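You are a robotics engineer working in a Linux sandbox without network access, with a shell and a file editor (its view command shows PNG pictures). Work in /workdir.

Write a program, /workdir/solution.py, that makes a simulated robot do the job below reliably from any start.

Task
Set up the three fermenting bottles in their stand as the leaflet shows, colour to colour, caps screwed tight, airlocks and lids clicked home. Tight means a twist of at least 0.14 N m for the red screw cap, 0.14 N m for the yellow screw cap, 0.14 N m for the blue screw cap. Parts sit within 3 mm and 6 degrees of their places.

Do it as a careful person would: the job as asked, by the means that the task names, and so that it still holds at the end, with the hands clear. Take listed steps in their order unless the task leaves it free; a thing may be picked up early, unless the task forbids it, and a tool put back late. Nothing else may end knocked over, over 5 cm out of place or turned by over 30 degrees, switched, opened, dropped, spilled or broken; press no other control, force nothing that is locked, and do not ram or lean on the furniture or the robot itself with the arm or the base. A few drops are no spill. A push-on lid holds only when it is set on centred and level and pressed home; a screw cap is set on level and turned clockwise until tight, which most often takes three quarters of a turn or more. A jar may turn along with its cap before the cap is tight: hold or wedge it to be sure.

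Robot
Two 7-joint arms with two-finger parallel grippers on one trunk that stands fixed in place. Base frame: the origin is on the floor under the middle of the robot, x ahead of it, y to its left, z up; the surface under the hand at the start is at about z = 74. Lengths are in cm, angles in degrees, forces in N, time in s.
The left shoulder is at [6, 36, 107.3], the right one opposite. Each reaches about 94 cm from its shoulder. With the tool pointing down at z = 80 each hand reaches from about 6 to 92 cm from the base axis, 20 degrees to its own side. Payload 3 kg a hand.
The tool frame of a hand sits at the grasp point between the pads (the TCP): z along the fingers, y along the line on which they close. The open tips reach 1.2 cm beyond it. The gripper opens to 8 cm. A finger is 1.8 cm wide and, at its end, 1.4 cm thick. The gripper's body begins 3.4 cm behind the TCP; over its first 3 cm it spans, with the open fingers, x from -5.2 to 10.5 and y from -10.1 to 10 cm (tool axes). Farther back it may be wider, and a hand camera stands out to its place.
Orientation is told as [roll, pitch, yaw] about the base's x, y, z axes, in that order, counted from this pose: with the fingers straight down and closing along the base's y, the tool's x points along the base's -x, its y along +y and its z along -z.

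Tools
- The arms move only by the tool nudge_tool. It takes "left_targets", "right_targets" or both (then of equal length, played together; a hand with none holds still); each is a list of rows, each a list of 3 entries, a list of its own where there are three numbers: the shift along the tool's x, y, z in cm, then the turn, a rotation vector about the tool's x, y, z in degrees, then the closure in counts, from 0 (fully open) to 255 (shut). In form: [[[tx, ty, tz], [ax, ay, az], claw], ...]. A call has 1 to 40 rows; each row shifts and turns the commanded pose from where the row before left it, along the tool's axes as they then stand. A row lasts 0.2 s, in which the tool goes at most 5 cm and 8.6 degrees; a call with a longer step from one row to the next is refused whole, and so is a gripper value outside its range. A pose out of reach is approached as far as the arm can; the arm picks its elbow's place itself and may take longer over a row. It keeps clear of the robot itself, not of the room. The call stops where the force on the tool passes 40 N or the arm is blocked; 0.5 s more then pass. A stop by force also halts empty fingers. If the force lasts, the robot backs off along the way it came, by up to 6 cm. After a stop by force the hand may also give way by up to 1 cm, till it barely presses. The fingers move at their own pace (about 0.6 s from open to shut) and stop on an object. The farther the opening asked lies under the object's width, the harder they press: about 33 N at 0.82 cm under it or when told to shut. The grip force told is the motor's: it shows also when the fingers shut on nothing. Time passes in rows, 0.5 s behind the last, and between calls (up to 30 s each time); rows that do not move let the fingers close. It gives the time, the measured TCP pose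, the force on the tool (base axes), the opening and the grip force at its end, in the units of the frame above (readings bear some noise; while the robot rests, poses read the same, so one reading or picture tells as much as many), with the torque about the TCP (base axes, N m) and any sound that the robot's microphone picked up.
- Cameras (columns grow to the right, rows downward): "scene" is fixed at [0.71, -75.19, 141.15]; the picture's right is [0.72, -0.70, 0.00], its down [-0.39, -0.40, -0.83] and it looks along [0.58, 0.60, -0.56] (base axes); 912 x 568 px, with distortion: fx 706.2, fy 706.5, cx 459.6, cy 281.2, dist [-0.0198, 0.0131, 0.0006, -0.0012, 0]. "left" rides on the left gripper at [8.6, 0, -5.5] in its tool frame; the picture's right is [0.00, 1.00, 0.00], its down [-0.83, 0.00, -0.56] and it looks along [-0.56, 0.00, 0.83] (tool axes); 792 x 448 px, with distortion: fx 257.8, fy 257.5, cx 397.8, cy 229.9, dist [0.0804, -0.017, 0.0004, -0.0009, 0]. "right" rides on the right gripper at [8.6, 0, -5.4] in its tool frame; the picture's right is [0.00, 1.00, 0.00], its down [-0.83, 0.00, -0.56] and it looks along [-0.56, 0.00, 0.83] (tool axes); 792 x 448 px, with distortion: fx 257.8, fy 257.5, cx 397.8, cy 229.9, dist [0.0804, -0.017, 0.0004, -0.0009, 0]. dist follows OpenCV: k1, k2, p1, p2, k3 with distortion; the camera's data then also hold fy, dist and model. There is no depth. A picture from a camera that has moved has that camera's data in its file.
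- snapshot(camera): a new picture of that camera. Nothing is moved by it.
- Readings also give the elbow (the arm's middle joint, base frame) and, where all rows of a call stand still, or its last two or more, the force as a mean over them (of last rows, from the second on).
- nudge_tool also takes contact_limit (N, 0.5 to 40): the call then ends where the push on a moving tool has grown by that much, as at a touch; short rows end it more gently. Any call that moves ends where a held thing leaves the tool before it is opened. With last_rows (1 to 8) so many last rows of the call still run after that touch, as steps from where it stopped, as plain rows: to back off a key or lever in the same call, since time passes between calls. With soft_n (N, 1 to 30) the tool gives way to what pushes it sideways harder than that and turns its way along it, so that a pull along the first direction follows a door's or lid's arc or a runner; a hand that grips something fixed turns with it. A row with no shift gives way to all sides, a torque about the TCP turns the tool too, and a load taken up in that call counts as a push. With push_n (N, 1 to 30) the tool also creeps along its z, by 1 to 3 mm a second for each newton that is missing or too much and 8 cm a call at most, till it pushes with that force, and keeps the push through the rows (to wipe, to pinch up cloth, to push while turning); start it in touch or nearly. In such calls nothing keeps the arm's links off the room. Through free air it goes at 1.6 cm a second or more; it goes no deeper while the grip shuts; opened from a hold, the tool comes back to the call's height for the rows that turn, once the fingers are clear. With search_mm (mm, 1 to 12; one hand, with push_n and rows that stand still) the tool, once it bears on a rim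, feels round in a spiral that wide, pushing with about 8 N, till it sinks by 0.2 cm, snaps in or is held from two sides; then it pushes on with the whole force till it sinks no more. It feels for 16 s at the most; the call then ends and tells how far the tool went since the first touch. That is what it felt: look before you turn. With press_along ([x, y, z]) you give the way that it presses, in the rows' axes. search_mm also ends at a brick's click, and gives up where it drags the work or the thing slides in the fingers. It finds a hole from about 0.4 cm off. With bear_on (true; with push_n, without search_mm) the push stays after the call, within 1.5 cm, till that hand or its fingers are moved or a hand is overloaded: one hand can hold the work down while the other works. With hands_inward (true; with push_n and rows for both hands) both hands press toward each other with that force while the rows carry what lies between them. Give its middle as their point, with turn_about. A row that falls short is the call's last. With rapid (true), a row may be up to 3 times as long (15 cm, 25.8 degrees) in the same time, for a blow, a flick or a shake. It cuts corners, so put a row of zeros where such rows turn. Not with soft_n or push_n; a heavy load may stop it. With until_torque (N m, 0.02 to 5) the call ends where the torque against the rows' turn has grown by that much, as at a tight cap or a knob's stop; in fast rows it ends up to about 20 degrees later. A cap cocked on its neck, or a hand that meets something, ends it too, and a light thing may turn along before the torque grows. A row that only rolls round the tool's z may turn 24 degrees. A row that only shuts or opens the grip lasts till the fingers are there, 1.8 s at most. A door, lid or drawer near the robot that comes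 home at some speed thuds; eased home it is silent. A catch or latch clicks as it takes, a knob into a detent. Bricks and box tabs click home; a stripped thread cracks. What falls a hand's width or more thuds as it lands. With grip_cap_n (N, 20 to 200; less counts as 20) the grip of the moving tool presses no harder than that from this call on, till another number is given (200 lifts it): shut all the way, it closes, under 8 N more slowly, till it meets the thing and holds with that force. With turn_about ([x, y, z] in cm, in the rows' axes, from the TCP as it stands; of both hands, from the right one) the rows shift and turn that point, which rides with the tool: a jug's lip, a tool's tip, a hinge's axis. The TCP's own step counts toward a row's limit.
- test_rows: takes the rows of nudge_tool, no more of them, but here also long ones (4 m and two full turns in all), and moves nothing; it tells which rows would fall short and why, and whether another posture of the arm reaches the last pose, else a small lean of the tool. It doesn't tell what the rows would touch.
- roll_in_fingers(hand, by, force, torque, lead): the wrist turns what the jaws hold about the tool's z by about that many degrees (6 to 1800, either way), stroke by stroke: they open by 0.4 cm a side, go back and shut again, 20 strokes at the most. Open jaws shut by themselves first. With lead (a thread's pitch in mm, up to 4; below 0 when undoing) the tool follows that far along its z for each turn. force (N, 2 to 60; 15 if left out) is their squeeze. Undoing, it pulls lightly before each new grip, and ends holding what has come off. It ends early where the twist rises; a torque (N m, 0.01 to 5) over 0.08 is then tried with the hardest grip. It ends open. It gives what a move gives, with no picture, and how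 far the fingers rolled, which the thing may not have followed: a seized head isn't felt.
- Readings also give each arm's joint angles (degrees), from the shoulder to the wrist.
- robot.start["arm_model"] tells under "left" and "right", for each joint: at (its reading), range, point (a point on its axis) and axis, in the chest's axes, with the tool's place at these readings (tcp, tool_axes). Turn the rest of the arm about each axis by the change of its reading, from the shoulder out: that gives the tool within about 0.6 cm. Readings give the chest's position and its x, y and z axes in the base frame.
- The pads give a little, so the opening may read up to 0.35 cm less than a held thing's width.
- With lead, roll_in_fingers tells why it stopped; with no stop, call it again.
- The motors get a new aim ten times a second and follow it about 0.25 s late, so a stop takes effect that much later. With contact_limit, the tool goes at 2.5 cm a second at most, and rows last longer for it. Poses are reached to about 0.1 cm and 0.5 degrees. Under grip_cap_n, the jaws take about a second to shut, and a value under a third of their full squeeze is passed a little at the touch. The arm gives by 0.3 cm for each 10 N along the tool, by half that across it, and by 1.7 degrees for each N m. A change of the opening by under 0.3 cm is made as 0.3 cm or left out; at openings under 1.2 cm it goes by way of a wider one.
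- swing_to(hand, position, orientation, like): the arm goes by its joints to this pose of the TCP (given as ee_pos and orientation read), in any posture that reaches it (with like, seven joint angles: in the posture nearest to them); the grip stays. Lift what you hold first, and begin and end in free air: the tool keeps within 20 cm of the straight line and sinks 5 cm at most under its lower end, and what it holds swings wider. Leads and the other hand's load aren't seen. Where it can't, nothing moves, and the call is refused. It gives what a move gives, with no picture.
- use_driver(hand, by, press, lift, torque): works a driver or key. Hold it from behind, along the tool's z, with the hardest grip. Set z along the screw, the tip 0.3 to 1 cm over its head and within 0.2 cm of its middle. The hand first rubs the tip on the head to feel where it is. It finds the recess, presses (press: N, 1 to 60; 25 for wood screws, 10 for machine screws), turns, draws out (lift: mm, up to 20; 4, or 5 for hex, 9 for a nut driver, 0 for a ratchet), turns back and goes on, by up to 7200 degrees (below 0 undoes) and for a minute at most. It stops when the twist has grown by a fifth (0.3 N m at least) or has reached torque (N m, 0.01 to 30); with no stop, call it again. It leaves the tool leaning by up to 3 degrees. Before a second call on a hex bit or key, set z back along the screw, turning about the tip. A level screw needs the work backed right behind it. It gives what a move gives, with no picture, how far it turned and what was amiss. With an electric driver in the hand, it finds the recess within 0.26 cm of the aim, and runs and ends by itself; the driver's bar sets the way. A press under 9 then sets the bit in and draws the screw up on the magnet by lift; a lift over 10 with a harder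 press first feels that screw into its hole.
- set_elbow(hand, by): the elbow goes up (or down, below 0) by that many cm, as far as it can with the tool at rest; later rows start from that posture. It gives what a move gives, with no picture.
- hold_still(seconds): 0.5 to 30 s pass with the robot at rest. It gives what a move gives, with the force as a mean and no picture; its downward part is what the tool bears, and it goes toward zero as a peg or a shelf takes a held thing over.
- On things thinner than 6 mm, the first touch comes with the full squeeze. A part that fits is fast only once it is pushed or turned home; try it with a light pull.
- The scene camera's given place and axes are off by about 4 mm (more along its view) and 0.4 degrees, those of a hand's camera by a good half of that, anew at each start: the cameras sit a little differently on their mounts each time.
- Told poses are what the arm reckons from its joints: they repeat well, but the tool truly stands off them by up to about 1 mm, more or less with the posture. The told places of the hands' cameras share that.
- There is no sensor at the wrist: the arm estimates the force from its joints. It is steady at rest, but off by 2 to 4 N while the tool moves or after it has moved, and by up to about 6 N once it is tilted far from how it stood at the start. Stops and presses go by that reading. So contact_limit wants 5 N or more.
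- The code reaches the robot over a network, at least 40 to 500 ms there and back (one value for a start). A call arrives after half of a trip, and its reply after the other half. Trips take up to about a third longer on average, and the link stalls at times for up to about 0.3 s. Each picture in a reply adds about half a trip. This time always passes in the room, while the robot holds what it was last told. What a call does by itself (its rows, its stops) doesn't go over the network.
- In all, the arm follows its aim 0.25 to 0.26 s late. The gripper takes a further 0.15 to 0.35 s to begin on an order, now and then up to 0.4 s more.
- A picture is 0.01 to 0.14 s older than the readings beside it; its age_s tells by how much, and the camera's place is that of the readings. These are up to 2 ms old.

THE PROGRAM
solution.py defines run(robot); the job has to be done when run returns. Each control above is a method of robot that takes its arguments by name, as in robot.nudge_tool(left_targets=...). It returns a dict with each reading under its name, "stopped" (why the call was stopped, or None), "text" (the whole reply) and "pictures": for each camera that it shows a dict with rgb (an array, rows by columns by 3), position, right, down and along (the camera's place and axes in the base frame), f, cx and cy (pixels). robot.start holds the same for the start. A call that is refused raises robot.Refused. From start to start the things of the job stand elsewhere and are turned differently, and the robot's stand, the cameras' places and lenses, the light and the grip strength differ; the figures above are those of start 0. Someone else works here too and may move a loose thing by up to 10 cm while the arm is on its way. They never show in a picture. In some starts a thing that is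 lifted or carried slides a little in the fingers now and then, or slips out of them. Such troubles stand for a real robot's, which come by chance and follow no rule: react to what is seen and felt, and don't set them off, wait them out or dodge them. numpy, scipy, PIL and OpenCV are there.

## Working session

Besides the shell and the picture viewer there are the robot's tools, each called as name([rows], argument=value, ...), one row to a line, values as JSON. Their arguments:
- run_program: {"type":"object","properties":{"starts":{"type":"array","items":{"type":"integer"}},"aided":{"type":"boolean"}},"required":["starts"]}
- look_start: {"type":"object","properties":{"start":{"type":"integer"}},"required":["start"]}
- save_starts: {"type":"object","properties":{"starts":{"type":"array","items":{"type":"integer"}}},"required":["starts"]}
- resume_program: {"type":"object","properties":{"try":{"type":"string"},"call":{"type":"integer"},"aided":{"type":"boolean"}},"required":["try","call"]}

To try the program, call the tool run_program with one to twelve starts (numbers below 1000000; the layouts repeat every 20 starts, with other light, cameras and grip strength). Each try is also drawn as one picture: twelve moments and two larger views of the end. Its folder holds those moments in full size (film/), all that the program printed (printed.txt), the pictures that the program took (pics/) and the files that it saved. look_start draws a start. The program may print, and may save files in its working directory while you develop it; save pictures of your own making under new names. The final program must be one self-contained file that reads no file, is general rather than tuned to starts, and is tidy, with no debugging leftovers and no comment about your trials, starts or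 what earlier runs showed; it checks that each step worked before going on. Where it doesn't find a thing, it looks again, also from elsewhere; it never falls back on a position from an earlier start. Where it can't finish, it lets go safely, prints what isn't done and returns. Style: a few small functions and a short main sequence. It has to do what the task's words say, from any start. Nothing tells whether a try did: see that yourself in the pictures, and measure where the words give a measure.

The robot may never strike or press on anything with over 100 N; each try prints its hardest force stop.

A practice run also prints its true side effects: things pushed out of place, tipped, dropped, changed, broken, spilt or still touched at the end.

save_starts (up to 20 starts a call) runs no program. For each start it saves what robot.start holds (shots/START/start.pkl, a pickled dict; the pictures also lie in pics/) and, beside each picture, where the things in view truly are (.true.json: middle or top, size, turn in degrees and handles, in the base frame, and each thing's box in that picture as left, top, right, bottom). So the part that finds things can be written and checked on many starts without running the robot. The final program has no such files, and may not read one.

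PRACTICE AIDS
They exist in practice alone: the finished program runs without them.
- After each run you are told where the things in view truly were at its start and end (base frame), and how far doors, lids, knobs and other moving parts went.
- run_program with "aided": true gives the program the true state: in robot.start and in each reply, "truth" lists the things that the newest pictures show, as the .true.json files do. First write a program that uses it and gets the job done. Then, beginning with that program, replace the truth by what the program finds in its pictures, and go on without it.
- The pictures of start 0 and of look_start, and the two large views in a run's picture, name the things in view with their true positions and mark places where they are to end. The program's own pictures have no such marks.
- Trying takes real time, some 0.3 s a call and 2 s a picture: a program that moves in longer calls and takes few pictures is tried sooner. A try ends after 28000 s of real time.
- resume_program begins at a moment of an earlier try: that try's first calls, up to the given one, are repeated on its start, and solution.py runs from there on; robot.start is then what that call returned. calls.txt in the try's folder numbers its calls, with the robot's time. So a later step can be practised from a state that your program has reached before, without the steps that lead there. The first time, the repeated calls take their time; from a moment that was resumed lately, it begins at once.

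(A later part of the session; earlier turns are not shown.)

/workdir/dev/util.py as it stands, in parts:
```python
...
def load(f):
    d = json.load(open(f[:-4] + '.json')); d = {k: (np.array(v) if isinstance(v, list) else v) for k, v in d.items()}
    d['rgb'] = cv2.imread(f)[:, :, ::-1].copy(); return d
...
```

```bash
cd /workdir && cat src/c_fit.py src/d_world.py
```

```text
# ---------------------------------------------------------------- fitting outlines to edges

def circle(centre, axis, radius, spacing=0.3):
    """Points on a circle, and its direction at each."""
    u, v = across(axis)
    angle = np.linspace(0, 2 * np.pi, max(8, int(2 * np.pi * radius / spacing)), endpoint=False)[:, None]
    return centre + radius * (np.cos(angle) * u + np.sin(angle) * v), np.cos(angle) * v - np.sin(angle) * u


def line(start, end, spacing=0.3):
    """Points on a line, short of its ends, and its direction at each."""
    shares = np.linspace(0, 1, max(2, int(np.linalg.norm(end - start) / spacing)) + 2)[1:-1, None]
    return start + shares * (end - start), np.tile(unit(end - start), (len(shares), 1))


def visible_edges(view, curves, hiders):
    points, directions = (np.vstack(side) for side in zip(*curves))
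    rays = points - view.eye
    clear = cast(hiders, view.eye, unit(rays))[0] > np.linalg.norm(rays, axis=1) - 0.06
    keep = clear & view.shows(points)
    return points[keep], directions[keep]


def part_edges(view, parts, hiders=()):
    """The rims and side outlines of parts that a view shows."""
    curves = []
    for part in parts:
        towards = view.eye - part.centre
        towards -= part.axis * (towards @ part.axis)
        distance, towards = np.linalg.norm(towards), unit(towards)
        for outer, inner, low, high, _ in TUBES[part.kind]:
            ends = [part.centre + h * part.axis for h in (low, high)]
            curves += [circle(end, part.axis, r) for end in ends for r in (outer, inner) if r]
            if distance > outer:
                lean = outer / distance
                for side in (-1, 1):
                    out = lean * towards + side * np.sqrt(1 - lean ** 2) * np.cross(part.axis, towards)
                    curves.append(line(*(end + (outer + 0.002) * out for end in ends), 0.2))
    return visible_edges(view, curves, [*parts, *hiders])


def nearest_edges(view, pixels, normals, reach):
    """How far along each normal the picture has an edge, and how clear that is (0 to 1)."""
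    along = np.arange(-reach - 1, reach + 1.01, 0.5)
    strips = (pixels[:, None] + along[:, None] * normals[:, None]).astype(np.float32)
    profile = cv2.remap(view.rgb, strips, None, cv2.INTER_CUBIC, borderMode=cv2.BORDER_REPLICATE)
    slope = np.linalg.norm(profile[:, 2:] - profile[:, :-2], axis=2)
    before, here, after, along = slope[:, :-2], slope[:, 1:-1], slope[:, 2:], along[2:-2]
    peaks = here * ((here >= before) & (here > after))
    best = np.arange(len(pixels)), np.argmax(np.sqrt(peaks) * np.exp(-0.5 * (along / reach) ** 2), 1)
    between = 0.25 * (before - after) / np.minimum(before - 2 * here + after, -1e-6)
    return along[best[1]] + np.clip(between[best], -0.5, 0.5), ramp(peaks[best], 0.012, 0.04)


def fit_edges(views, edges, pivot, basis, spread, reaches):
    """Moves a rigid outline onto the pictures' edges.

    spread is how far off it may be: three shifts and three turns about pivot, in the rows of basis, and
    with six more also the camera's fix. Returns the shift, the turn and the share of the outline found.
    """
    pairs = [(v, e) for v, e in zip(views, edges) if len(e[0])]
    spread, first_fix = np.array(spread, float), views[0].camera.fix
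    x = np.zeros(len(spread))
    if not pairs:
        return np.zeros(3), np.eye(3), 0.0

    def pixels(x, step=0.0):
        views[0].camera.fix = first_fix + (x[6:] if len(x) > 6 else 0)
        turned = turn(x[3:6] @ basis).T
        return np.vstack([v.project((p + step * d - pivot) @ turned + pivot + x[:3] @ basis) for v, (p, d) in pairs])

    cuts = np.cumsum([len(e[0]) for _, e in pairs])[:-1]
    for reach in reaches:
        start = pixels(x)
        normals = unit(pixels(x, 0.02) - start)[:, ::-1] * [1, -1]
        found = [nearest_edges(v, p, n, reach) for (v, _), p, n in zip(pairs, np.split(start, cuts), np.split(normals, cuts))]
        miss, clear = np.hstack(found)
        slopes = np.array([((pixels(x + 1e-3 * e) - start) * normals).sum(1) / 1e-3 for e in np.eye(len(x))])
        for _ in range(4):
            weights = 0.25 * clear / (1 + (3 * miss / reach) ** 2)
            change = np.linalg.solve(slopes * weights @ slopes.T + np.diag(spread ** -2), slopes * weights @ miss - x / spread ** 2)
            x, miss = x + change, miss - change @ slopes
    pixels(x)
    return x[:3] @ basis, turn(x[3:6] @ basis), float(np.mean(clear * (abs(miss) < 1)))


def refine(views, parts, spread, reaches=(4, 3, 2, 2), basis=np.eye(3), hiders=()):
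    """The last of some rigidly joined parts, after fitting them all to the edges."""
    last = parts[-1]
    edges = [part_edges(v, parts, hiders) for v in views]
    shift, turned, found = fit_edges(views, edges, last.centre, basis, spread, reaches)
    return replace(last, centre=last.centre + shift, axis=turned @ last.axis, score=found)


@dataclass
class Stand:
    """The middle of the stand's top, and the heading from the red hole to the blue one."""
    top: np.ndarray
    yaw: float
    score: float = 0.0

    def at(self, along, aside=0.0):
        return self.top + np.multiply.outer(along, heading(self.yaw)) + np.multiply.outer(aside, heading(self.yaw + 90))

    def border(self, along, aside, length, width, lift=0.0):
        corners = self.at(along + length / 2 * np.array([-1, 1, 1, -1]), aside + width / 2 * np.array([-1, -1, 1, 1]))
        return [line(a + lift * UP, b + lift * UP, 0.5) for a, b in zip(corners, np.roll(corners, 1, 0))]

    def refined(self, views, spread, reaches, hiders=()):
        curves = self.border(0, 0, *STAND_SIZE[:2])
        for along in HOLE.values():
            curves += [circle(self.at(along), UP, HOLE_RADIUS, 0.5), *self.border(along, STRIP_ASIDE, 6, 1, 0.05)]
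        edges = [visible_edges(v, curves, hiders) for v in views]
        shift, turned, found = fit_edges(views, edges, self.top, np.eye(3), spread, reaches)
        return Stand(self.top + shift, self.yaw + azimuth(turned[:, 0]), found)


def find_stand(views):
    """The stand, by its row of red, yellow and blue strips; None where there is none."""
    def strips(stand):
        spots = {c: stand.at(HOLE[c] + np.linspace(-2.5, 2.5, 9), STRIP_ASIDE)[None] for c in COLOURS}
        return sum(min(v.sample(v.maps[c], spots[c]).mean() for c in COLOURS) for v in views)

    guesses = []
    for view in views:
        reds, blues = ([view.at_height(r, TABLE + STAND_SIZE[2]) for r in view.blobs(c)] for c in ("red", "blue"))
        for red, blue in ((r, b) for r in reds for b in blues if abs(apart(r, b) - 16) < 2):
            yaw = azimuth(blue - red)
            guesses.append(Stand((red + blue) / 2 - STRIP_ASIDE * heading(yaw + 90), yaw))
    fits = [g.refined(views, [2, 2, 1e-3, 1e-3, 1e-3, 5], (6, 5, 4, 3)) for g in sorted(guesses, key=strips)[-5:]]
    return max((f for f in fits if strips(f) > 0.5), key=lambda f: f.score, default=None)


# ---------------------------------------------------------------- what is on the table

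CELL = 0.5
FLOOR_PLAN = grid(np.arange(20, 105, CELL), np.arange(-100, 70, CELL), [TABLE])[:, :, 0]
LEAFLET_RISE, LEAFLET_DEPTH, WALL_GAP = 29.5, 10.0, 2.5


def backdrop(views, stand):
    """The leaflet's foot (two points) and the wall's x, from where the table gives way to white."""
    shown = np.array([v.shows(FLOOR_PLAN) for v in views])
    white = (shown * [v.sample(v.maps["white"], FLOOR_PLAN) for v in views]).sum(0) / np.maximum(shown.sum(0), 1)
    rise = np.roll(white, -1, 0) - np.roll(white, 2, 0)
    xs, ys = FLOOR_PLAN[:, 0, 0], FLOOR_PLAN[0, :, 1]
    middle, best = np.searchsorted(ys, stand.top[1]), (-np.inf,)
    for slope in np.linspace(-0.12, 0.12, 25):
        rows = np.arange(len(xs))[:, None] + slope * (ys - ys[middle]) / CELL
        lines = ndimage.map_coordinates(rise, np.broadcast_arrays(rows, np.arange(len(ys))), order=1)
        right, left = (np.cumsum(half[:, :80] - 0.45, 1) for half in (lines[:, middle::-1], lines[:, middle:]))
        lengths = np.where(xs > stand.top[0], right.max(1) + left.max(1) - 0.5 * xs, -np.inf)
        row = lengths.argmax()
        if lengths[row] > best[0]:
            ends = ys[[middle - right[row].argmax(), middle + left[row].argmax()]]
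            back = xs[np.where(xs > xs[row] + LEAFLET_DEPTH, lines.sum(1), -np.inf).argmax()]
            best = lengths[row], slope, xs[row], ends, back
    _, slope, front, ends, back = best
    return [np.array([[x + slope * (y - ys[middle]), y, TABLE] for y in span])
            for x, span in ((front, ends + [-0.5, 0.5]), (back + WALL_GAP, ys[[0, -1]]))]


def sheet(foot, top, spacing):
    """Points all over a four-sided sheet that is swept from the line foot by the vector top."""
    along, up = (np.linspace(0, 1, int(np.linalg.norm(v) / spacing) + 2) for v in (foot[1] - foot[0], top))
    return (foot[0] + grid(along, up) @ [foot[1] - foot[0], top]).reshape(-1, 3)


def relief(views):
    """Tops of whatever stands on the table: the heights at which the views agree on the fine detail."""
    logs, levels, agreement = [np.log(v.rgb + 0.03) for v in views], np.arange(0, 28.0), []
    for level in levels:
        total, squares, count = 0, 0, 0
        for view, image in zip(views, logs):
            shown = cv2.erode(view.shows(FLOOR_PLAN + level * UP).astype(np.float32), np.ones((7, 7)))
            flat = view.sample(image, FLOOR_PLAN + level * UP)
            detail = (flat - cv2.GaussianBlur(flat, (0, 0), 1.5)) * shown[..., None]
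            detail /= np.sqrt(cv2.GaussianBlur((detail ** 2).sum(-1), (0, 0), 1.5) + 6e-4)[..., None]
            total, squares, count = total + detail, squares + (detail ** 2).sum(-1), count + shown
        agreement.append(cv2.GaussianBlur(((total ** 2).sum(-1) - squares) / np.maximum(count * (count - 1), 12), (0, 0), 1.5))
    heights = levels[np.argmax(agreement, 0)]
    return (FLOOR_PLAN + heights[..., None] * UP)[(np.max(agreement, 0) > 0.35) & (heights > 1)]


def skin(part):
    """Points all over a part."""
    tubes = [(2.7, 0, -6.3, 1.6, 0), (1.7, 0, 1.6, 6.3, 0)] if part.kind == "bottle" else TUBES[part.kind]
    return np.vstack([circle(part.centre + h * part.axis, part.axis, outer, 0.6)[0]
                      for outer, _, low, high, _ in tubes for h in np.linspace(low, high, int(high - low) + 2)])


def resting_axes(kind, fallen):
    lying = list(heading(np.arange(0, 360, 20.0)))
    return lying if kind == "airlock" else [UP] + lying * (fallen and kind != "ring")


class World:
    """The stand, the loose and the mounted parts, and all else that is in the hands' way."""

    def __init__(self):
        self.stand, self.loose, self.stacks = None, [], {c: [] for c in COLOURS}
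        self.leaflet, self.wall, self.clutter = None, None, np.zeros((0, 3))

    def open_table(self, points):
        """Which points lie where a loose part can: before the wall, and beside the stand and the leaflet."""
        x, y = points[..., 0], points[..., 1]
        local = (points - self.stand.top) @ heading(self.stand.yaw + np.array([0, 90])).T
        behind = (x > np.interp(y, *self.leaflet.T[1::-1]) - 0.5) & (y > self.leaflet[0, 1]) & (y < self.leaflet[1, 1])
        inside = (x > 20) & (x < self.wall[:, 0].max()) & (abs(y) < 95)
        return inside & ~behind & (abs(local) > STAND_SIZE[:2] / 2).any(-1)

    def find_parts(self, views, fallen=False):
        """Gives each part that is not mounted yet the place that suits it best, one part to a place."""
        wanted = [(k, "white" if k == "bell" else c) for c in COLOURS for k in STEPS[len(self.stacks[c]):]]
        offers = [p for k, c in sorted(set(wanted)) for p in candidates(views, k, c, resting_axes(k, fallen), self.open_table)]
        self.loose = []
        for part in sorted(offers, key=lambda p: 0.004 * max(0, apart(p.centre, self.stand.top) - 50) - p.score):
            free = all(apart(part.centre, p.centre) > 0.8 * (RADIUS[part.kind] + RADIUS[p.kind]) for p in self.loose)
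            if part.score > 0.6 and free and (part.kind, part.colour) in wanted:
                wanted.remove((part.kind, part.colour))
                self.loose.append(part)

    def find_clutter(self, views):
        tops = relief(views)
        tops = tops[self.open_table(tops)]
        known = cKDTree(np.vstack([self.stand_points(), *map(skin, self.loose)])[:, :2])
        tops = tops[known.query(tops[:, :2])[0] > 1.5]
        self.clutter = np.vstack([tops[tops[:, 2] - d > TABLE] - d * UP for d in np.arange(0, 28, 1.5)])

    def stand_points(self):
        along, aside = grid(np.linspace(-12.5, 12.5, 41), np.linspace(-4.5, 4.5, 16)).reshape(-1, 2).T
        return np.vstack([self.stand.at(along, aside) - d * UP for d in (0, 1.5)])

    def obstacles(self, without=None):
        parts = [p for p in self.loose + sum(self.stacks.values(), []) if p is not without]
        slant, back = np.array([LEAFLET_DEPTH, 0, LEAFLET_RISE]), np.array([LEAFLET_DEPTH + 6, 0, 0])
        room = [sheet(self.leaflet, slant, 0.8), sheet(self.leaflet, back, 1.0), sheet(self.wall, 75 * UP, 1.5)]
        return cKDTree(np.vstack([*room, self.clutter, self.stand_points(), *map(skin, parts)]))

    def seat(self, kind, colour):
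        """Where a part belongs: on the axis of what is mounted already."""
        stack = self.stacks[colour]
        x, y, _ = stack[-1].centre if stack else self.stand.at(HOLE[colour])
        return Part(kind, "white" if kind == "bell" else colour, np.array([x, y, TABLE + SEAT[kind]]), UP)
```

```bash
cd /workdir && cat dev/lib.py dev/data.py dev/t8.py dev/base.py dev/util.py dev/mont.py; cat solution.py
```

```text
from data import *
import time
exec(''.join(open('/workdir/src/'+f).read() for f in sorted(__import__('os').listdir('/workdir/src')) if f.endswith('.py')))
NAMES={'bottle':'brew bottle','ring':'neck ring','cap':'screw cap','airlock':'airlock','lid':'vented lid'}
def mkviews(data,tag='survey',cams=None):
    cams=cams or {a:Camera([e for e in data if e['arm']==a][0]['pic']) for a in('left','right')}
    out=[]
    for e in data:
        if e['tag']==tag:
            b=hand_balls(8)[:10]; b[:,:3]=b[:,:3]@e['R'].T+e['p']
            out.append(View(e['pic'],cams[e['arm']],b)); out[-1].arm=e['arm']
    return out,cams
def world_of(s):
    data,truth=dataset(s); views,cams=mkviews(data); cal,_=mkviews(data,'cal',cams)
    w=World(); w.stand=find_stand(views); first=w.stand
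    w.stand=replace(w.stand,top=np.append(w.stand.top[:2],77))
    sc=[]
    for i,a in enumerate(cams):
        st=w.stand.refined([v for v in cal if v.arm==a],[1,1,.3,1e-3,1e-3,3,.2,.2,.2,.2,.2,.2],(14,12,10,8,6,4,3,2,2)); sc.append(round(st.score,2))
        if i==0: w.stand=Stand(np.append(st.top[:2],77),st.yaw)
        cams[a].offset=w.stand.top-st.top
    w.leaflet,w.wall=backdrop(views,w.stand)
    return w,views,truth,first,sc,cams
import sys,glob,pickle,numpy as np,cv2,json
sys.path.insert(0,'/workdir/dev')
from util import *
np.set_printoptions(precision=2, suppress=True, linewidth=200)
def rundir(s): return glob.glob(f'/workdir/runs/01[34]_start{s}')[0]
def dataset(s):
    d=rundir(s); data=pickle.load(open(d+'/data.pkl','rb'))
    fs=[f for f in sorted(glob.glob(d+'/pics/*.png'),key=lambda f:int(f.split('/')[-1].split('_')[0])) if '/000_' not in f]
    assert len(fs)==len(data)
    truth=[]
    for f,e in zip(fs,data):
        e['pic']={k:(np.array(v) if isinstance(v,(list,tuple)) else v) for k,v in e['pic'].items()}
        e['pic']['rgb']=cv2.imread(f)[:,:,::-1].copy()
        for t in e['truth']:
            if not any(u['name']==t['name'] and np.linalg.norm(np.subtract(u['centre'],t['centre']))<1 for u in truth): truth.append(t)
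    return data,truth
if __name__=='__main__':
    for s in range(20,40):
        data,truth=dataset(s)
        names=[t['name'] for t in truth]
        print(s,len(truth),[n for n in ('blue screw cap','blue airlock','blue vented lid') if n not in names], [n for n in names if not any(k in n for k in('bottle','ring','cap','airlock','lid'))])
    print(data[0]['pic'].keys(), truth[0])
from lib import *
for s in map(int,sys.argv[1:]):
    w,views,truth,first,st,cams=world_of(s); t=truth[0]
    w.find_parts(views); w.find_clutter(views)
    bad=[]
    for p in w.loose:
        T=[t for t in truth if t['name']==('airlock bell' if p.kind=='bell' else f'{p.colour} {NAMES[p.kind]}')]
        if T and min(apart(p.centre,np.array(t['centre'])) for t in T)>.5: bad.append((str(p),p.centre,round(p.score,2)))
    print(s,first.top-t['centre'],round((first.yaw-t['yaw']+180)%360-180,1),round(first.score,2),st,w.stand.top-t['centre'],'leaf',w.leaflet[:,:2].ravel(),'wall',round(w.wall[:,0].mean()-w.leaflet[:,0].mean(),1),len(w.loose),round(min(p.score for p in w.loose),2),len(bad))
    pickle.dump(dict(stand=(w.stand.top,w.stand.yaw),leaflet=w.leaflet,wall=w.wall,clutter=w.clutter,loose=[(p.kind,p.colour,p.centre,p.axis) for p in w.loose]),open(f'/tmp/w{s%20}.pkl','wb'))
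import numpy as np, cv2, time
from scipy.spatial.transform import Rotation as Rot
np.set_printoptions(precision=2, suppress=True, linewidth=200)
R0 = np.diag([-1.0, 1.0, -1.0])
Z=[0,0,0]
def ori(roll=0, pitch=0, yaw=0):
    return Rot.from_euler('xyz', [roll, pitch, yaw], degrees=True).as_matrix() @ R0
def euler(R):
    return Rot.from_matrix(R @ R0).as_euler('xyz', degrees=True)
LOG=open('log.txt','w')
def log(*a): print(*a, file=LOG, flush=True)
class Arm:
    def __init__(s, robot, name):
        s.robot, s.name = robot, name
        s.take(robot.start); s.cp, s.cR = s.p, s.R
        s.claw = 0 if s.r[name+'_opening']>7.9 else 255
    def take(s, r):
        s.r = r
        s.p = np.array(r[s.name + '_ee_pos'], float)
        s.R = ori(*r[s.name + '_orientation'])
        return r
    def sync(s): s.cp, s.cR = s.p, s.R
    def show(A, tag):
        r = A.r; n = A.name
        log(tag, r['time_s'], A.p, euler(A.R), r[n+'_wrist_force'], r[n+'_ft_torque'], r[n+'_opening'], r[n+'_gripper_force'], (r['stopped'] or '')[:90], {k:v for k,v in r.items() if not k.startswith(('left_','right_','chest','stop')) and 'joints allow' not in k and k not in ('text','truth','pictures','time_s','stopped')})
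    def rows(s, ways, step=4.5, turn=8.0):
        p, R, rows = s.cp, s.cR, []
        for q, Q in ways:
            q = np.array(q, float); Q = R if Q is None else Q
            rv = Rot.from_matrix(R.T @ Q).as_rotvec(degrees=True)
            n = max(1, int(np.ceil(max(np.linalg.norm(q - p) / step, np.linalg.norm(rv) / turn))))
            d = (q - p) / n
            for i in range(n):
                rows.append([(R.T @ d).tolist(), (rv / n).tolist(), s.claw])
                R = R @ Rot.from_rotvec(rv / n, degrees=True).as_matrix()
            p = q
        s.cp, s.cR = p, R
        return rows
    def send(s, rows, **kw):
        for i in range(0, len(rows), 40):
            r = s.take(s.robot.nudge_tool(**{s.name + '_targets': rows[i:i + 40]}, **kw))
            if r['stopped']: break
        if r['stopped'] or 'push_n' in kw or np.linalg.norm(s.p-s.cp)>0.3: s.sync()
        return r
    def go(s, p, R=None, step=4.5, turn=8.0, **kw):
        r = s.send(s.rows([(p, R)], step, turn), **kw)
        if not kw:
            s.cp = s.cp + 0.3*(s.p-s.cp); s.cR = s.cR @ Rot.from_rotvec(0.3*Rot.from_matrix(s.cR.T@s.R).as_rotvec()).as_matrix()
        return r
    def up(s, z): return s.go([s.cp[0], s.cp[1], z])
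    def grip(s, claw, **kw):
        s.claw = claw
        return s.send([[Z,Z,claw]], **kw)
    def width(s, w): return s.grip(int(round(255*(1-w/8))))
    def snap(s): return s.robot.snapshot(camera=s.name)
import numpy as np, cv2, json, glob
def load(f):
    d = json.load(open(f[:-4] + '.json')); d = {k: (np.array(v) if isinstance(v, list) else v) for k, v in d.items()}
    d['rgb'] = cv2.imread(f)[:, :, ::-1].copy(); return d
def proj(d, P):
    P = np.asarray(P, float) - d['position']
    x, y, z = P @ d['right'], P @ d['down'], P @ d['along']
    x, y = x / z, y / z; k1, k2, p1, p2, k3 = d['dist']; r2 = x * x + y * y
    k = 1 + k1 * r2 + k2 * r2 ** 2 + k3 * r2 ** 3
    return np.stack([d['f'] * (x * k + 2 * p1 * x * y + p2 * (r2 + 2 * x * x)) + d['cx'], d['fy'] * (y * k + p1 * (r2 + 2 * y * y) + 2 * p2 * x * y) + d['cy']], -1)
def rect(d, o, u, v, ur, vr, s=60, grid=1.0):
    a = np.arange(ur[0], ur[1], 1 / s); b = np.arange(vr[1], vr[0], -1 / s)
    P = np.array(o, float) + a[None, :, None] * np.array(u, float) + b[:, None, None] * np.array(v, float)
    uv = proj(d, P).astype(np.float32)
    im = cv2.remap(d['rgb'][:, :, ::-1], uv[..., 0], uv[..., 1], cv2.INTER_CUBIC)
    if grid:
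        ov = im.copy()
        for g in np.arange(np.ceil(ur[0]), ur[1], grid):
            x = int((g - ur[0]) * s); cv2.line(ov, (x, 0), (x, im.shape[0]), (255, 255, 255), 1); cv2.putText(im, f'{g:g}', (x + 2, 12), 0, 0.45, (255, 255, 255), 1)
        for g in np.arange(np.ceil(vr[0]), vr[1], grid):
            y = int((vr[1] - g) * s); cv2.line(ov, (0, y), (im.shape[1], y), (255, 255, 255), 1); cv2.putText(im, f'{g:g}', (2, y - 2), 0, 0.45, (255, 255, 255), 1)
        im = cv2.addWeighted(im, 0.7, ov, 0.3, 0)
    return im
def tile(ims, n):
    h = max(i.shape[0] for i in ims); w = max(i.shape[1] for i in ims)
    ims = [cv2.copyMakeBorder(i, 0, h - i.shape[0], 0, w - i.shape[1], 0) for i in ims]
    while len(ims) % n: ims.append(ims[0] * 0)
    return np.vstack([np.hstack(ims[i:i + n]) for i in range(0, len(ims), n)])
import sys,glob,cv2,numpy as np
sys.path.insert(0,'/workdir/dev')
from util import tile
# usage: mont.py rundir first last [scale] [cols] [x0 x1]
d=glob.glob(f'/workdir/runs/{sys.argv[1]}*')[0]
fs=[f for f in sorted(glob.glob(d+'/pics/*.png'),key=lambda f:int(f.split('/')[-1].split('_')[0])) if '/000_' not in f]
fs=fs[int(sys.argv[2]):int(sys.argv[3])]
sc=float(sys.argv[4]) if len(sys.argv)>4 else 0.5
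n=int(sys.argv[5]) if len(sys.argv)>5 else 4
ims=[]
for f in fs:
    im=cv2.imread(f)
    if 'scene' not in f: im=cv2.rotate(im,cv2.ROTATE_180)
    if len(sys.argv)>6: im=im[:,int(sys.argv[6]):int(sys.argv[7])]
    im=cv2.resize(im,None,fx=sc,fy=sc,interpolation=cv2.INTER_AREA); cv2.putText(im,f.split('/')[-1][:-4],(3,im.shape[0]-5),0,.45,(255,255,255),1); ims.append(im)
cv2.imwrite('/tmp/a.png',tile(ims,n))
import numpy as np, cv2, time
from scipy.spatial.transform import Rotation as Rot
np.set_printoptions(precision=2, suppress=True, linewidth=200)
R0 = np.diag([-1.0, 1.0, -1.0])
Z=[0,0,0]
def ori(roll=0, pitch=0, yaw=0):
    return Rot.from_euler('xyz', [roll, pitch, yaw], degrees=True).as_matrix() @ R0
def euler(R):
    return Rot.from_matrix(R @ R0).as_euler('xyz', degrees=True)
LOG=open('log.txt','w')
def log(*a): print(*a, file=LOG, flush=True)
class Arm:
    def __init__(s, robot, name):
        s.robot, s.name = robot, name
        s.take(robot.start); s.cp, s.cR = s.p, s.R
        s.claw = 0 if s.r[name+'_opening']>7.9 else 255
    def take(s, r):
        s.r = r
        s.p = np.array(r[s.name + '_ee_pos'], float)
        s.R = ori(*r[s.name + '_orientation'])
        return r
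    def sync(s): s.cp, s.cR = s.p, s.R
    def show(A, tag):
        r = A.r; n = A.name
        log(tag, r['time_s'], A.p, euler(A.R), r[n+'_wrist_force'], r[n+'_ft_torque'], r[n+'_opening'], r[n+'_gripper_force'], (r['stopped'] or '')[:90], {k:v for k,v in r.items() if not k.startswith(('left_','right_','chest','stop')) and 'joints allow' not in k and k not in ('text','truth','pictures','time_s','stopped')})
    def rows(s, ways, step=4.5, turn=8.0):
        p, R, rows = s.cp, s.cR, []
        for q, Q in ways:
            q = np.array(q, float); Q = R if Q is None else Q
            rv = Rot.from_matrix(R.T @ Q).as_rotvec(degrees=True)
            n = max(1, int(np.ceil(max(np.linalg.norm(q - p) / step, np.linalg.norm(rv) / turn))))
            d = (q - p) / n
            for i in range(n):
                rows.append([(R.T @ d).tolist(), (rv / n).tolist(), s.claw])
                R = R @ Rot.from_rotvec(rv / n, degrees=True).as_matrix()
            p = q
        s.cp, s.cR = p, R
        return rows
    def send(s, rows, **kw):
        for i in range(0, len(rows), 40):
            r = s.take(s.robot.nudge_tool(**{s.name + '_targets': rows[i:i + 40]}, **kw))
            if r['stopped']: break
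        if r['stopped'] or 'push_n' in kw or np.linalg.norm(s.p-s.cp)>0.3: s.sync()
        return r
    def go(s, p, R=None, step=4.5, turn=8.0, **kw):
        r = s.send(s.rows([(p, R)], step, turn), **kw)
        if not kw:
            s.cp = s.cp + 0.3*(s.p-s.cp); s.cR = s.cR @ Rot.from_rotvec(0.3*Rot.from_matrix(s.cR.T@s.R).as_rotvec()).as_matrix()
        return r
    def up(s, z): return s.go([s.cp[0], s.cp[1], z])
    def grip(s, claw, **kw):
        s.claw = claw
        return s.send([[Z,Z,claw]], **kw)
    def width(s, w): return s.grip(int(round(255*(1-w/8))))
    def snap(s): return s.robot.snapshot(camera=s.name)
import pickle
def both(robot, L, R, pl, pr):
    a, b = L.rows([(pl, ori())]), R.rows([(pr, ori())])
    n = max(len(a), len(b)); a += [[Z,Z,0]]*(n-len(a)); b += [[Z,Z,0]]*(n-len(b))
    r = robot.nudge_tool(left_targets=a, right_targets=b); L.take(r); R.take(r)
def run(robot):
    R = Arm(robot, 'right'); L = Arm(robot, 'left'); data=[]; truth={}
    def snap(A, tag):
        r=A.snap(); pic=dict(r['pictures'][A.name]); pic.pop('rgb')
        data.append(dict(tag=tag, arm=A.name, p=A.p, R=A.R, pic=pic, truth=r['truth']))
    both(robot,L,R,[L.p[0],L.p[1],111],[R.p[0],R.p[1],111])
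    for x,y in [(42,(6,-24)),(42,(34,-54)),(62,(34,-54)),(62,(6,-24))]:
        both(robot,L,R,[x,y[0],111],[x,y[1],111]); snap(L,'survey'); snap(R,'survey')
    both(robot,L,R,[40,45,108],[40,-45,108])
    c=[t for t in robot.start['truth'] if t['name']=='bottle stand'][0]['centre']
    for A,sg in ((L,-1),(R,1)):
        A.go([c[0]-2,c[1],104],ori(0,0,0))
        az=np.degrees(np.arctan2(c[1]+sg*36,c[0]-6))
        for yaw,pitch,z in [(-90,0,93),(0,0,93),(90,0,93),(180,0,93),(90,25,95),(0,-25,97)]:
            A.go([c[0]-2,c[1],z],ori(0,pitch,az+sg*yaw)); A.send([[Z,Z,0]]); snap(A,'cal')
        A.up(104); A.go([40,-sg*45,108],ori())
    pickle.dump(data,open('data.pkl','wb'))
```

View /workdir/start0/pics/000_scene.png

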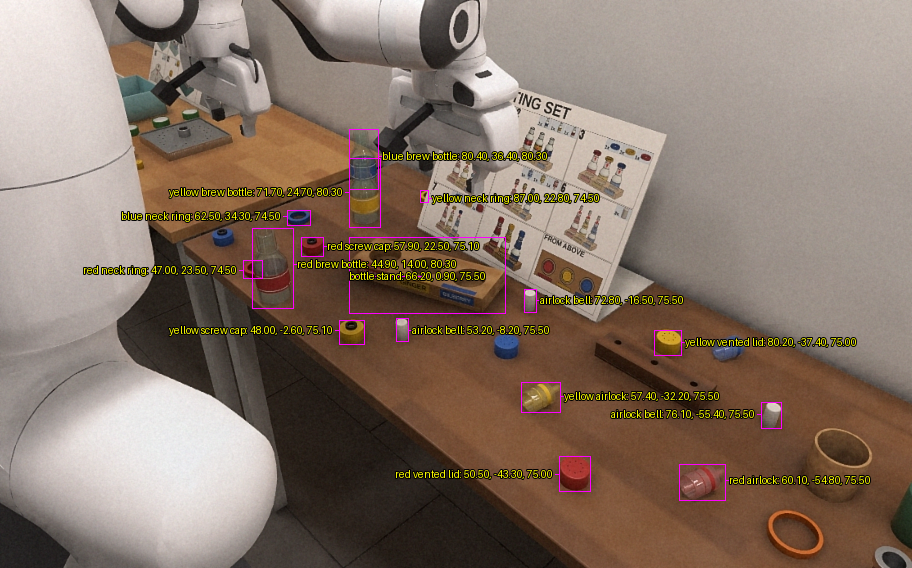

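```bash
cd /workdir && cat dev/e5.py dev/e6.py dev/e7.py; ls runs/011_start0 runs/012_start5; cat runs/011_start0/log.txt | cut -c1-220 | head -60; python -c "
import pickle
d=pickle.load(open('shots/0/start.pkl','rb'))
for k,v in d.items():
    if k not in('pictures','text'): print(k,v)
"
```

```text
def tr(r,names):
    log('      ', [(t['name'][-6:],t['centre'],t['yaw'],t['tilt']) for t in r['truth'] if t['name'] in names and np.hypot(t['centre'][0]-63,t['centre'][1]-8)<6])
def run(robot):
    R = Arm(robot, 'right'); L = Arm(robot, 'left')
    N=['red airlock','airlock bell','red vented lid','red screw cap']
    L.grip(0); L.up(100); L.go([45,40,100],ori())
    psi=-18; s=np.array([np.cos(np.radians(psi)),np.sin(np.radians(psi)),0])
    c=np.array([60.1,-54.8,75.55])-0.7*s
    th=55
    Q=ori(0,90-th,psi+180)
    R.go([58,-50,95],ori(0,0,80)); R.width(5.5); R.go(c+[0,0,12],Q); R.snap(); R.go(c+[0,0,3]); R.go(c,step=1,contact_limit=8); R.show('down'); R.grip(255); R.show('grip')
    R.up(100); R.snap()
    R.go([55,-25,102],ori(0,0,90)); H=np.array([63.42,8.42,0]); R.go(H+[0,0,98],ori(0,-th,20)); R.snap(); tr(R.r,N)
    R.go(H+[0,0,93]); R.show('above'); tr(R.r,N); R.snap()
    R.go(H+[0,0,89.5],step=0.3,contact_limit=6); R.show('touch'); tr(R.r,N); R.snap()
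    for i in range(6):
        R.go(R.cp-[0,0,0.25],step=0.125); R.show('push'); tr(R.r,N)
        if R.r['right_wrist_force'][2]>25: break
    R.snap(); R.width(5.5); R.go(R.cp-R.cR[:,2]*6+[0,0,2]); R.snap(); tr(R.r,N)
    R.go([53.2,-8.2,100],ori(0,0,20)); R.up(77.2); R.grip(255); R.show('bell'); R.up(100); R.snap()
    R.go(H+[0,0,100]); R.up(97); R.snap(); R.go(H+[0,0,93.6],step=.3,contact_limit=6); R.show('bell in'); tr(R.r,N); R.snap(); R.width(4); R.up(98); R.snap(); tr(R.r,N)
    R.go([50.5,-43.3,100],ori(0,0,20)); R.grip(0); R.up(75.5); R.grip(255); R.show('lid'); R.up(100); R.snap()
    R.go(H+[0,0,100]); R.up(96); R.snap(); R.go(H+[0,0,91],step=.3,contact_limit=6); R.show('lid on'); tr(R.r,N); R.snap()
    for i in range(6):
        R.go(R.cp-[0,0,0.2],step=0.1); R.show('push'); tr(R.r,N)
        if R.r['right_wrist_force'][2]>25: break
    R.grip(0); R.up(100); R.go([57,6,92],ori(0,-40,20)); R.snap(); tr(R.r,N)
def run(robot):
    R = Arm(robot, 'right'); L = Arm(robot, 'left')
    L.go([45,15,100],ori())
    R.go([45,-30,112],ori(0,0,90)); R.go([45,-17,110],ori(0,-56,90)); R.snap(); L.show('L')
    L.go(L.cp,ori(0,0,90)); R.snap(); L.show('L')
    L.go(L.cp,ori(0,0,-90)); L.width(4); R.snap(); L.show('L')
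    L.go([40,35,105],ori())
    R.go([45,-30,110],ori(0,0,90)); R.go([55,-58,100],ori()); R.go([66,-58,96],ori()); R.grip(255)
    R.go([80,-58,96],step=.5,contact_limit=6); R.show('back'); R.snap()
    R.go([62,-58,96]); R.go([62,-58,96],ori(0,0,90)); R.go([80,-58,96],step=.5,contact_limit=6); R.show('side')
    R.go([62,-58,96]); R.go([62,-58,96],ori(0,0,180)); R.go([80,-58,96],step=.5,contact_limit=6); R.show('camera')
    R.go([62,-58,96]); R.go([62,-58,96],ori(0,0,45)); R.go([80,-58,96],step=.5,contact_limit=6); R.show('45')
    R.go([62,-58,96]); R.go([62,-58,96],ori(0,0,-45)); R.go([80,-58,96],step=.5,contact_limit=6); R.show('-45')
    R.go([62,-58,96]); R.go([68,-58,100],ori(0,-20,0)); R.go([85,-58,100],step=.5,contact_limit=6); R.show('p20')
    R.go([62,-58,100]); R.go([68,-58,100],ori(0,-60,0)); R.go([85,-58,100],step=.5,contact_limit=6); R.show('tip')
    R.go([62,-58,100]); R.grip(0); R.go([60,-58,95],ori(0,-20,50)); R.snap()
    R.go([65,-55,95],ori(0,-30,80)); R.snap()
import pickle
def both(robot, L, R, pl, pr):
    a, b = L.rows([(pl, ori())]), R.rows([(pr, ori())])
    n = max(len(a), len(b)); a += [[Z,Z,0]]*(n-len(a)); b += [[Z,Z,0]]*(n-len(b))
    r = robot.nudge_tool(left_targets=a, right_targets=b); L.take(r); R.take(r)
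def run(robot):
    R = Arm(robot, 'right'); L = Arm(robot, 'left'); data=[]; truth={}
    def snap(A, tag):
        r=A.snap(); pic=dict(r['pictures'][A.name]); pic.pop('rgb')
        data.append(dict(tag=tag, arm=A.name, p=A.p, R=A.R, pic=pic, truth=r['truth']))
    both(robot,L,R,[L.p[0],L.p[1],111],[R.p[0],R.p[1],111])
    for x,y in [(42,(6,-24)),(42,(34,-54)),(62,(34,-54)),(62,(6,-24))]:
        both(robot,L,R,[x,y[0],111],[x,y[1],111]); snap(L,'survey'); snap(R,'survey')
    both(robot,L,R,[40,45,108],[40,-45,108])
    c=[t for t in robot.start['truth'] if t['name']=='bottle stand'][0]['centre']
    for A,sg in ((L,-1),(R,1)):
        A.go([c[0]-2,c[1],104],ori(0,0,0))
        az=np.degrees(np.arctan2(c[1]+sg*36,c[0]-6))
        for yaw,pitch,z in [(-90,0,93),(0,0,93),(90,0,93),(180,0,93),(90,25,95),(0,-25,97)]:
            A.go([c[0]-2,c[1],z],ori(0,pitch,az+sg*yaw)); A.send([[Z,Z,0]]); snap(A,'cal')
        A.up(104); A.go([40,-sg*45,108],ori())
    pickle.dump(data,open('data.pkl','wb'))
runs/011_start0:
calls.txt
film
film.png
log.txt
pics
printed.txt
solution.py

runs/012_start5:
calls.txt
film
film.png
log.txt
pics
printed.txt
solution.py
down 228.3 [ 59.47 -54.61  75.57] [  0.1  34.8 162. ] [0.6, -2.2, -0.3] [0.35, 0.17, 0.04] 5.5 0.0  {}
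grip 230.1 [ 59.48 -54.6   75.6 ] [  0.1  34.8 162. ] [0.6, -2.2, -0.5] [0.33, 0.15, 0.05] 2.93 32.6  {}
       [('ew cap', [63.4, 8.4, 87.4], -70.0, 0), ('irlock', [63.6, 8.3, 97.3], -160.0, 0)]
above 243.2 [63.5   8.46 93.07] [  0.1 -55.2  19.8] [0.7, -0.2, -1.0] [0.15, 0.43, 0.21] 2.93 33.1  {}
       [('ew cap', [63.4, 8.4, 87.4], -70.0, 0), ('irlock', [63.6, 8.4, 92.4], -160.0, 0)]
touch 245.8 [63.47  8.5  92.2 ] [  0.1 -55.2  19.8] [1.3, 1.7, -2.1] [0.04, 0.28, 0.1] 2.93 33.1 stopped in row 6 (right hand): the force on the tool changed by as much as was asked; the  {}
       [('ew cap', [63.4, 8.4, 87.4], -70.0, 0), ('irlock', [63.6, 8.5, 91.5], -160.0, 0)]
push 247.6 [63.51  8.49 92.19] [  0.4 -55.4  19.6] [-1.2, 0.5, 3.7] [0.11, 0.21, 0.06] 2.93 32.5  {}
       [('ew cap', [63.4, 8.4, 87.4], -70.0, 0), ('irlock', [63.6, 8.5, 91.5], -160.0, 0)]
push 248.9 [63.49  8.52 91.67] [  0.1 -55.2  19.8] [1.1, -0.2, -1.0] [0.22, 0.36, 0.24] 2.93 33.1  {}
       [('ew cap', [63.5, 8.5, 87.4], -70.0, 1), ('irlock', [63.6, 8.5, 91.0], -160.0, 0)]
push 250.1 [63.53  8.46 91.48] [  0.1 -55.2  19.8] [1.8, 0.8, -0.9] [0.1, 0.34, 0.16] 2.93 32.7  {}
       [('ew cap', [63.6, 8.4, 87.4], -70.0, 1), ('irlock', [63.6, 8.4, 90.8], -160.0, 0)]
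push 251.5 [63.5   8.46 91.21] [  0.1 -55.2  19.8] [2.6, 0.0, 0.0] [0.11, 0.52, 0.21] 2.93 32.6  {}
       [('ew cap', [63.6, 8.4, 87.4], -70.0, 1), ('irlock', [63.6, 8.4, 90.5], -160.0, 0)]
push 252.8 [63.48  8.46 90.93] [  0.1 -55.2  19.8] [-0.3, 0.3, 0.1] [0.1, 0.42, 0.3] 2.93 32.4  {}
       [('ew cap', [63.5, 8.4, 87.4], -70.0, 1), ('irlock', [63.6, 8.4, 90.2], -160.0, 0)]
push 254.1 [63.45  8.45 90.67] [  0.1 -55.2  19.8] [0.9, 0.0, 0.1] [0.1, 0.56, 0.24] 2.93 32.7  {}
       [('ew cap', [63.5, 8.4, 87.4], -70.0, 0), ('irlock', [63.5, 8.4, 89.9], -160.0, 0)]
       [('ew cap', [63.4, 8.4, 87.4], -70.0, 0), ('irlock', [63.4, 8.4, 89.9], -159.0, 0)]
bell 264.9 [53.15 -8.28 77.19] [ 0.2  0.2 20.1] [-0.9, -0.5, 2.3] [0.27, -0.2, -0.1] 1.72 32.9  {}
bell in 274.8 [63.42  8.51 93.64] [ 0.2  0.2 20.1] [-1.7, -1.6, 1.4] [0.11, -0.26, -0.11] 1.72 33.2  {}
       [('k bell', [63.5, 8.5, 92.0], 114.0, 0), ('ew cap', [63.4, 8.4, 87.4], -70.0, 0), ('irlock', [63.4, 8.4, 89.9], -159.0, 0)]
       [('k bell', [63.5, 8.5, 91.7], 114.0, 0), ('ew cap', [63.4, 8.4, 87.4], -70.0, 0), ('irlock', [63.4, 8.4, 89.9], -159.0, 0)]
lid 287.4 [ 50.41 -43.31  75.6 ] [-0.2 -0.1 19.9] [-2.1, -0.1, 2.2] [-0.1, -0.1, 0.01] 3.54 33.0  {}
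lid on 298.4 [63.38  8.42 93.39] [-0.2  0.  19.8] [-0.8, -0.3, 4.2] [0.13, -0.01, 0.05] 3.54 32.5 stopped in row 12 (right hand): the force on the tool changed by as much as was asked; the {}
       [('k bell', [63.6, 8.4, 91.7], 114.0, 0), ('ew cap', [63.4, 8.4, 87.4], -70.0, 0), ('irlock', [63.5, 8.4, 89.9], -157.0, 0), ('ed lid', [63.5, 8.4, 92.8], 80.0, 0)]
push 300.4 [63.4   8.44 93.38] [-0.2 -0.1 19.8] [-1.1, -0.5, 7.0] [0.11, 0.01, 0.06] 3.54 33.2  {}
       [('k bell', [63.6, 8.4, 91.7], 114.0, 0), ('ew cap', [63.4, 8.4, 87.4], -70.0, 0), ('irlock', [63.5, 8.4, 89.9], -157.0, 0), ('ed lid', [63.5, 8.4, 92.8], 80.0, 0)]
push 302.0 [63.42  8.43 93.36] [-0.1 -0.1 19.9] [-2.1, -1.4, 10.8] [0.2, 0.01, 0.1] 3.54 33.1  {}
       [('k bell', [63.6, 8.4, 91.7], 114.0, 0), ('ew cap', [63.4, 8.4, 87.4], -70.0, 0), ('irlock', [63.5, 8.4, 89.9], -157.0, 0), ('ed lid', [63.5, 8.4, 92.8], 80.0, 0)]
push 303.5 [63.45  8.48 93.35] [-0.1 -0.2 19.8] [-3.8, -1.1, 13.6] [0.12, -0.11, 0.06] 3.54 33.0  {}
       [('k bell', [63.6, 8.5, 91.7], 114.0, 0), ('ew cap', [63.4, 8.5, 87.4], -70.0, 0), ('irlock', [63.5, 8.5, 89.9], -157.0, 0), ('ed lid', [63.6, 8.5, 92.8], 80.0, 0)]
push 304.9 [63.45  8.47 93.34] [-0.1 -0.3 19.9] [-4.6, -0.2, 15.8] [0.01, -0.17, 0.06] 3.54 32.9  {}
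       [('k bell', [63.7, 8.5, 91.7], 114.0, 0), ('ew cap', [63.4, 8.5, 87.4], -70.0, 0), ('irlock', [63.5, 8.5, 89.9], -157.0, 0), ('ed lid', [63.6, 8.5, 92.7], 80.0, 0)]
push 306.4 [63.5   8.52 93.3 ] [-0.1 -0.5 19.9] [-4.6, -0.4, 18.4] [0.0, -0.22, 0.07] 3.54 32.9  {}
       [('k bell', [63.7, 8.5, 91.6], 113.0, 1), ('ew cap', [63.5, 8.5, 87.4], -70.0, 0), ('irlock', [63.5, 8.5, 89.8], -157.0, 1), ('ed lid', [63.6, 8.5, 92.7], 80.0, 0)]
push 307.9 [63.42  8.47 93.16] [-0.  -0.4 19.9] [-4.5, -2.0, 19.0] [0.05, 0.01, 0.01] 3.54 32.6  {'heard': 'snap, snap'}
       [('k bell', [63.7, 8.5, 91.6], 114.0, 0), ('ew cap', [63.5, 8.5, 87.4], -70.0, 0), ('irlock', [63.5, 8.5, 89.8], -157.0, 0), ('ed lid', [63.5, 8.5, 92.6], 80.0, 0)]
       [('k bell', [63.7, 8.5, 91.6], 114.0, 0), ('ew cap', [63.5, 8.5, 87.4], -70.0, 0), ('irlock', [63.5, 8.5, 89.8], -157.0, 0), ('ed lid', [63.5, 8.5, 92.6], 80.0, 0)]
stopped None
time_s 0.0
left_ee_pos [48.32, 25.23, 100.64]
left_orientation [0.0, 0.0, 0.0]
left_wrist_force [0.0, 0.0, 0.0]
left_ft_torque [0.0, 0.0, 0.0]
left_opening 8.01
left_gripper_force 0.0
left_joint angles [7.5, -14.2, 6.7, 144.5, 2.1, 49.7, 12.6]
left_elbow [6.01, 34.99, 139.9]
right_ee_pos [57.58, -14.18, 102.18]
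right_orientation [0.0, 0.0, 0.0]
right_wrist_force [0.0, 0.0, 0.0]
right_ft_torque [0.0, 0.0, 0.0]
right_opening 8.01
right_gripper_force 0.1
right_joint angles [18.3, 5.0, 4.8, 119.8, -0.5, 55.1, 23.3]
right_elbow [16.2, -31.91, 138.11]
chest position [0.01, -0.01, 107.28]
chest axes [[1.0, 0.0, 0.0], [0.0, 1.0, 0.0], [0.0, 0.0, 1.0]]
arm_model {'left': {'at': [7.53, -14.24, 6.7, 144.53, 2.13, 49.66, 12.65], 'range': [[-164.0, 164.0], [-99.0, 99.0], [-164.0, 164.0], [6.0, 174.0], [-164.0, 164.0], [-33.0, 179.0], [-209.0, 119.0]], 'point': [[6.0, 36.0, 0.0], [6.0, 36.0, 0.0], [-1.71, 37.02, 30.63], [6.04, 35.02, 32.64], [39.73, 27.15, 14.06], [39.73, 27.15, 14.06], [48.32, 25.23, 3.35]], 'axis': [[0.0, 0.0, -1.0], [0.1311, 0.9914, 0.0], [0.2439, -0.0322, -0.9693], [0.2423, 0.9698, 0.0287], [-0.7435, 0.1666, 0.6477], [0.219, 0.9757, 0.0004], [0.0004, -0.0005, 1.0]], 'slides': [False, False, False, False, False, False, False], 'tcp': [48.31, 25.24, -6.65], 'tool_axes': [[-1.0, 0.0, 0.0004], [0.0, 1.0, 0.0005], [-0.0004, 0.0005, -1.0]]}, 'right': {'at': [18.26, 5.03, 4.77, 119.85, -0.53, 55.15, 23.33], 'range': [[-164.0, 164.0], [-99.0, 99.0], [-164.0, 164.0], [6.0, 174.0], [-164.0, 164.0], [-33.0, 179.0], [-209.0, 119.0]], 'point': [[6.0, -36.0, 0.0], [6.0, -36.0, 0.0], [8.63, -35.13, 31.48], [16.19, -31.91, 30.76], [49.49, -17.65, 15.58], [49.49, -17.65, 15.58], [57.58, -14.18, 4.88]], 'axis': [[0.0, 0.0, 1.0], [-0.3133, 0.9496, 0.0], [0.0833, 0.0275, 0.9961], [-0.3909, 0.9204, 0.0073], [0.7536, 0.3246, -0.5716], [-0.3958, 0.9184, -0.0004], [0.0, -0.0004, -1.0]], 'slides': [False, False, False, False, False, False, False], 'tcp': [57.58, -14.18, -5.12], 'tool_axes': [[-1.0, 0.0003, 0.0], [0.0003, 1.0, -0.0004], [0.0, -0.0004, -1.0]]}}
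```

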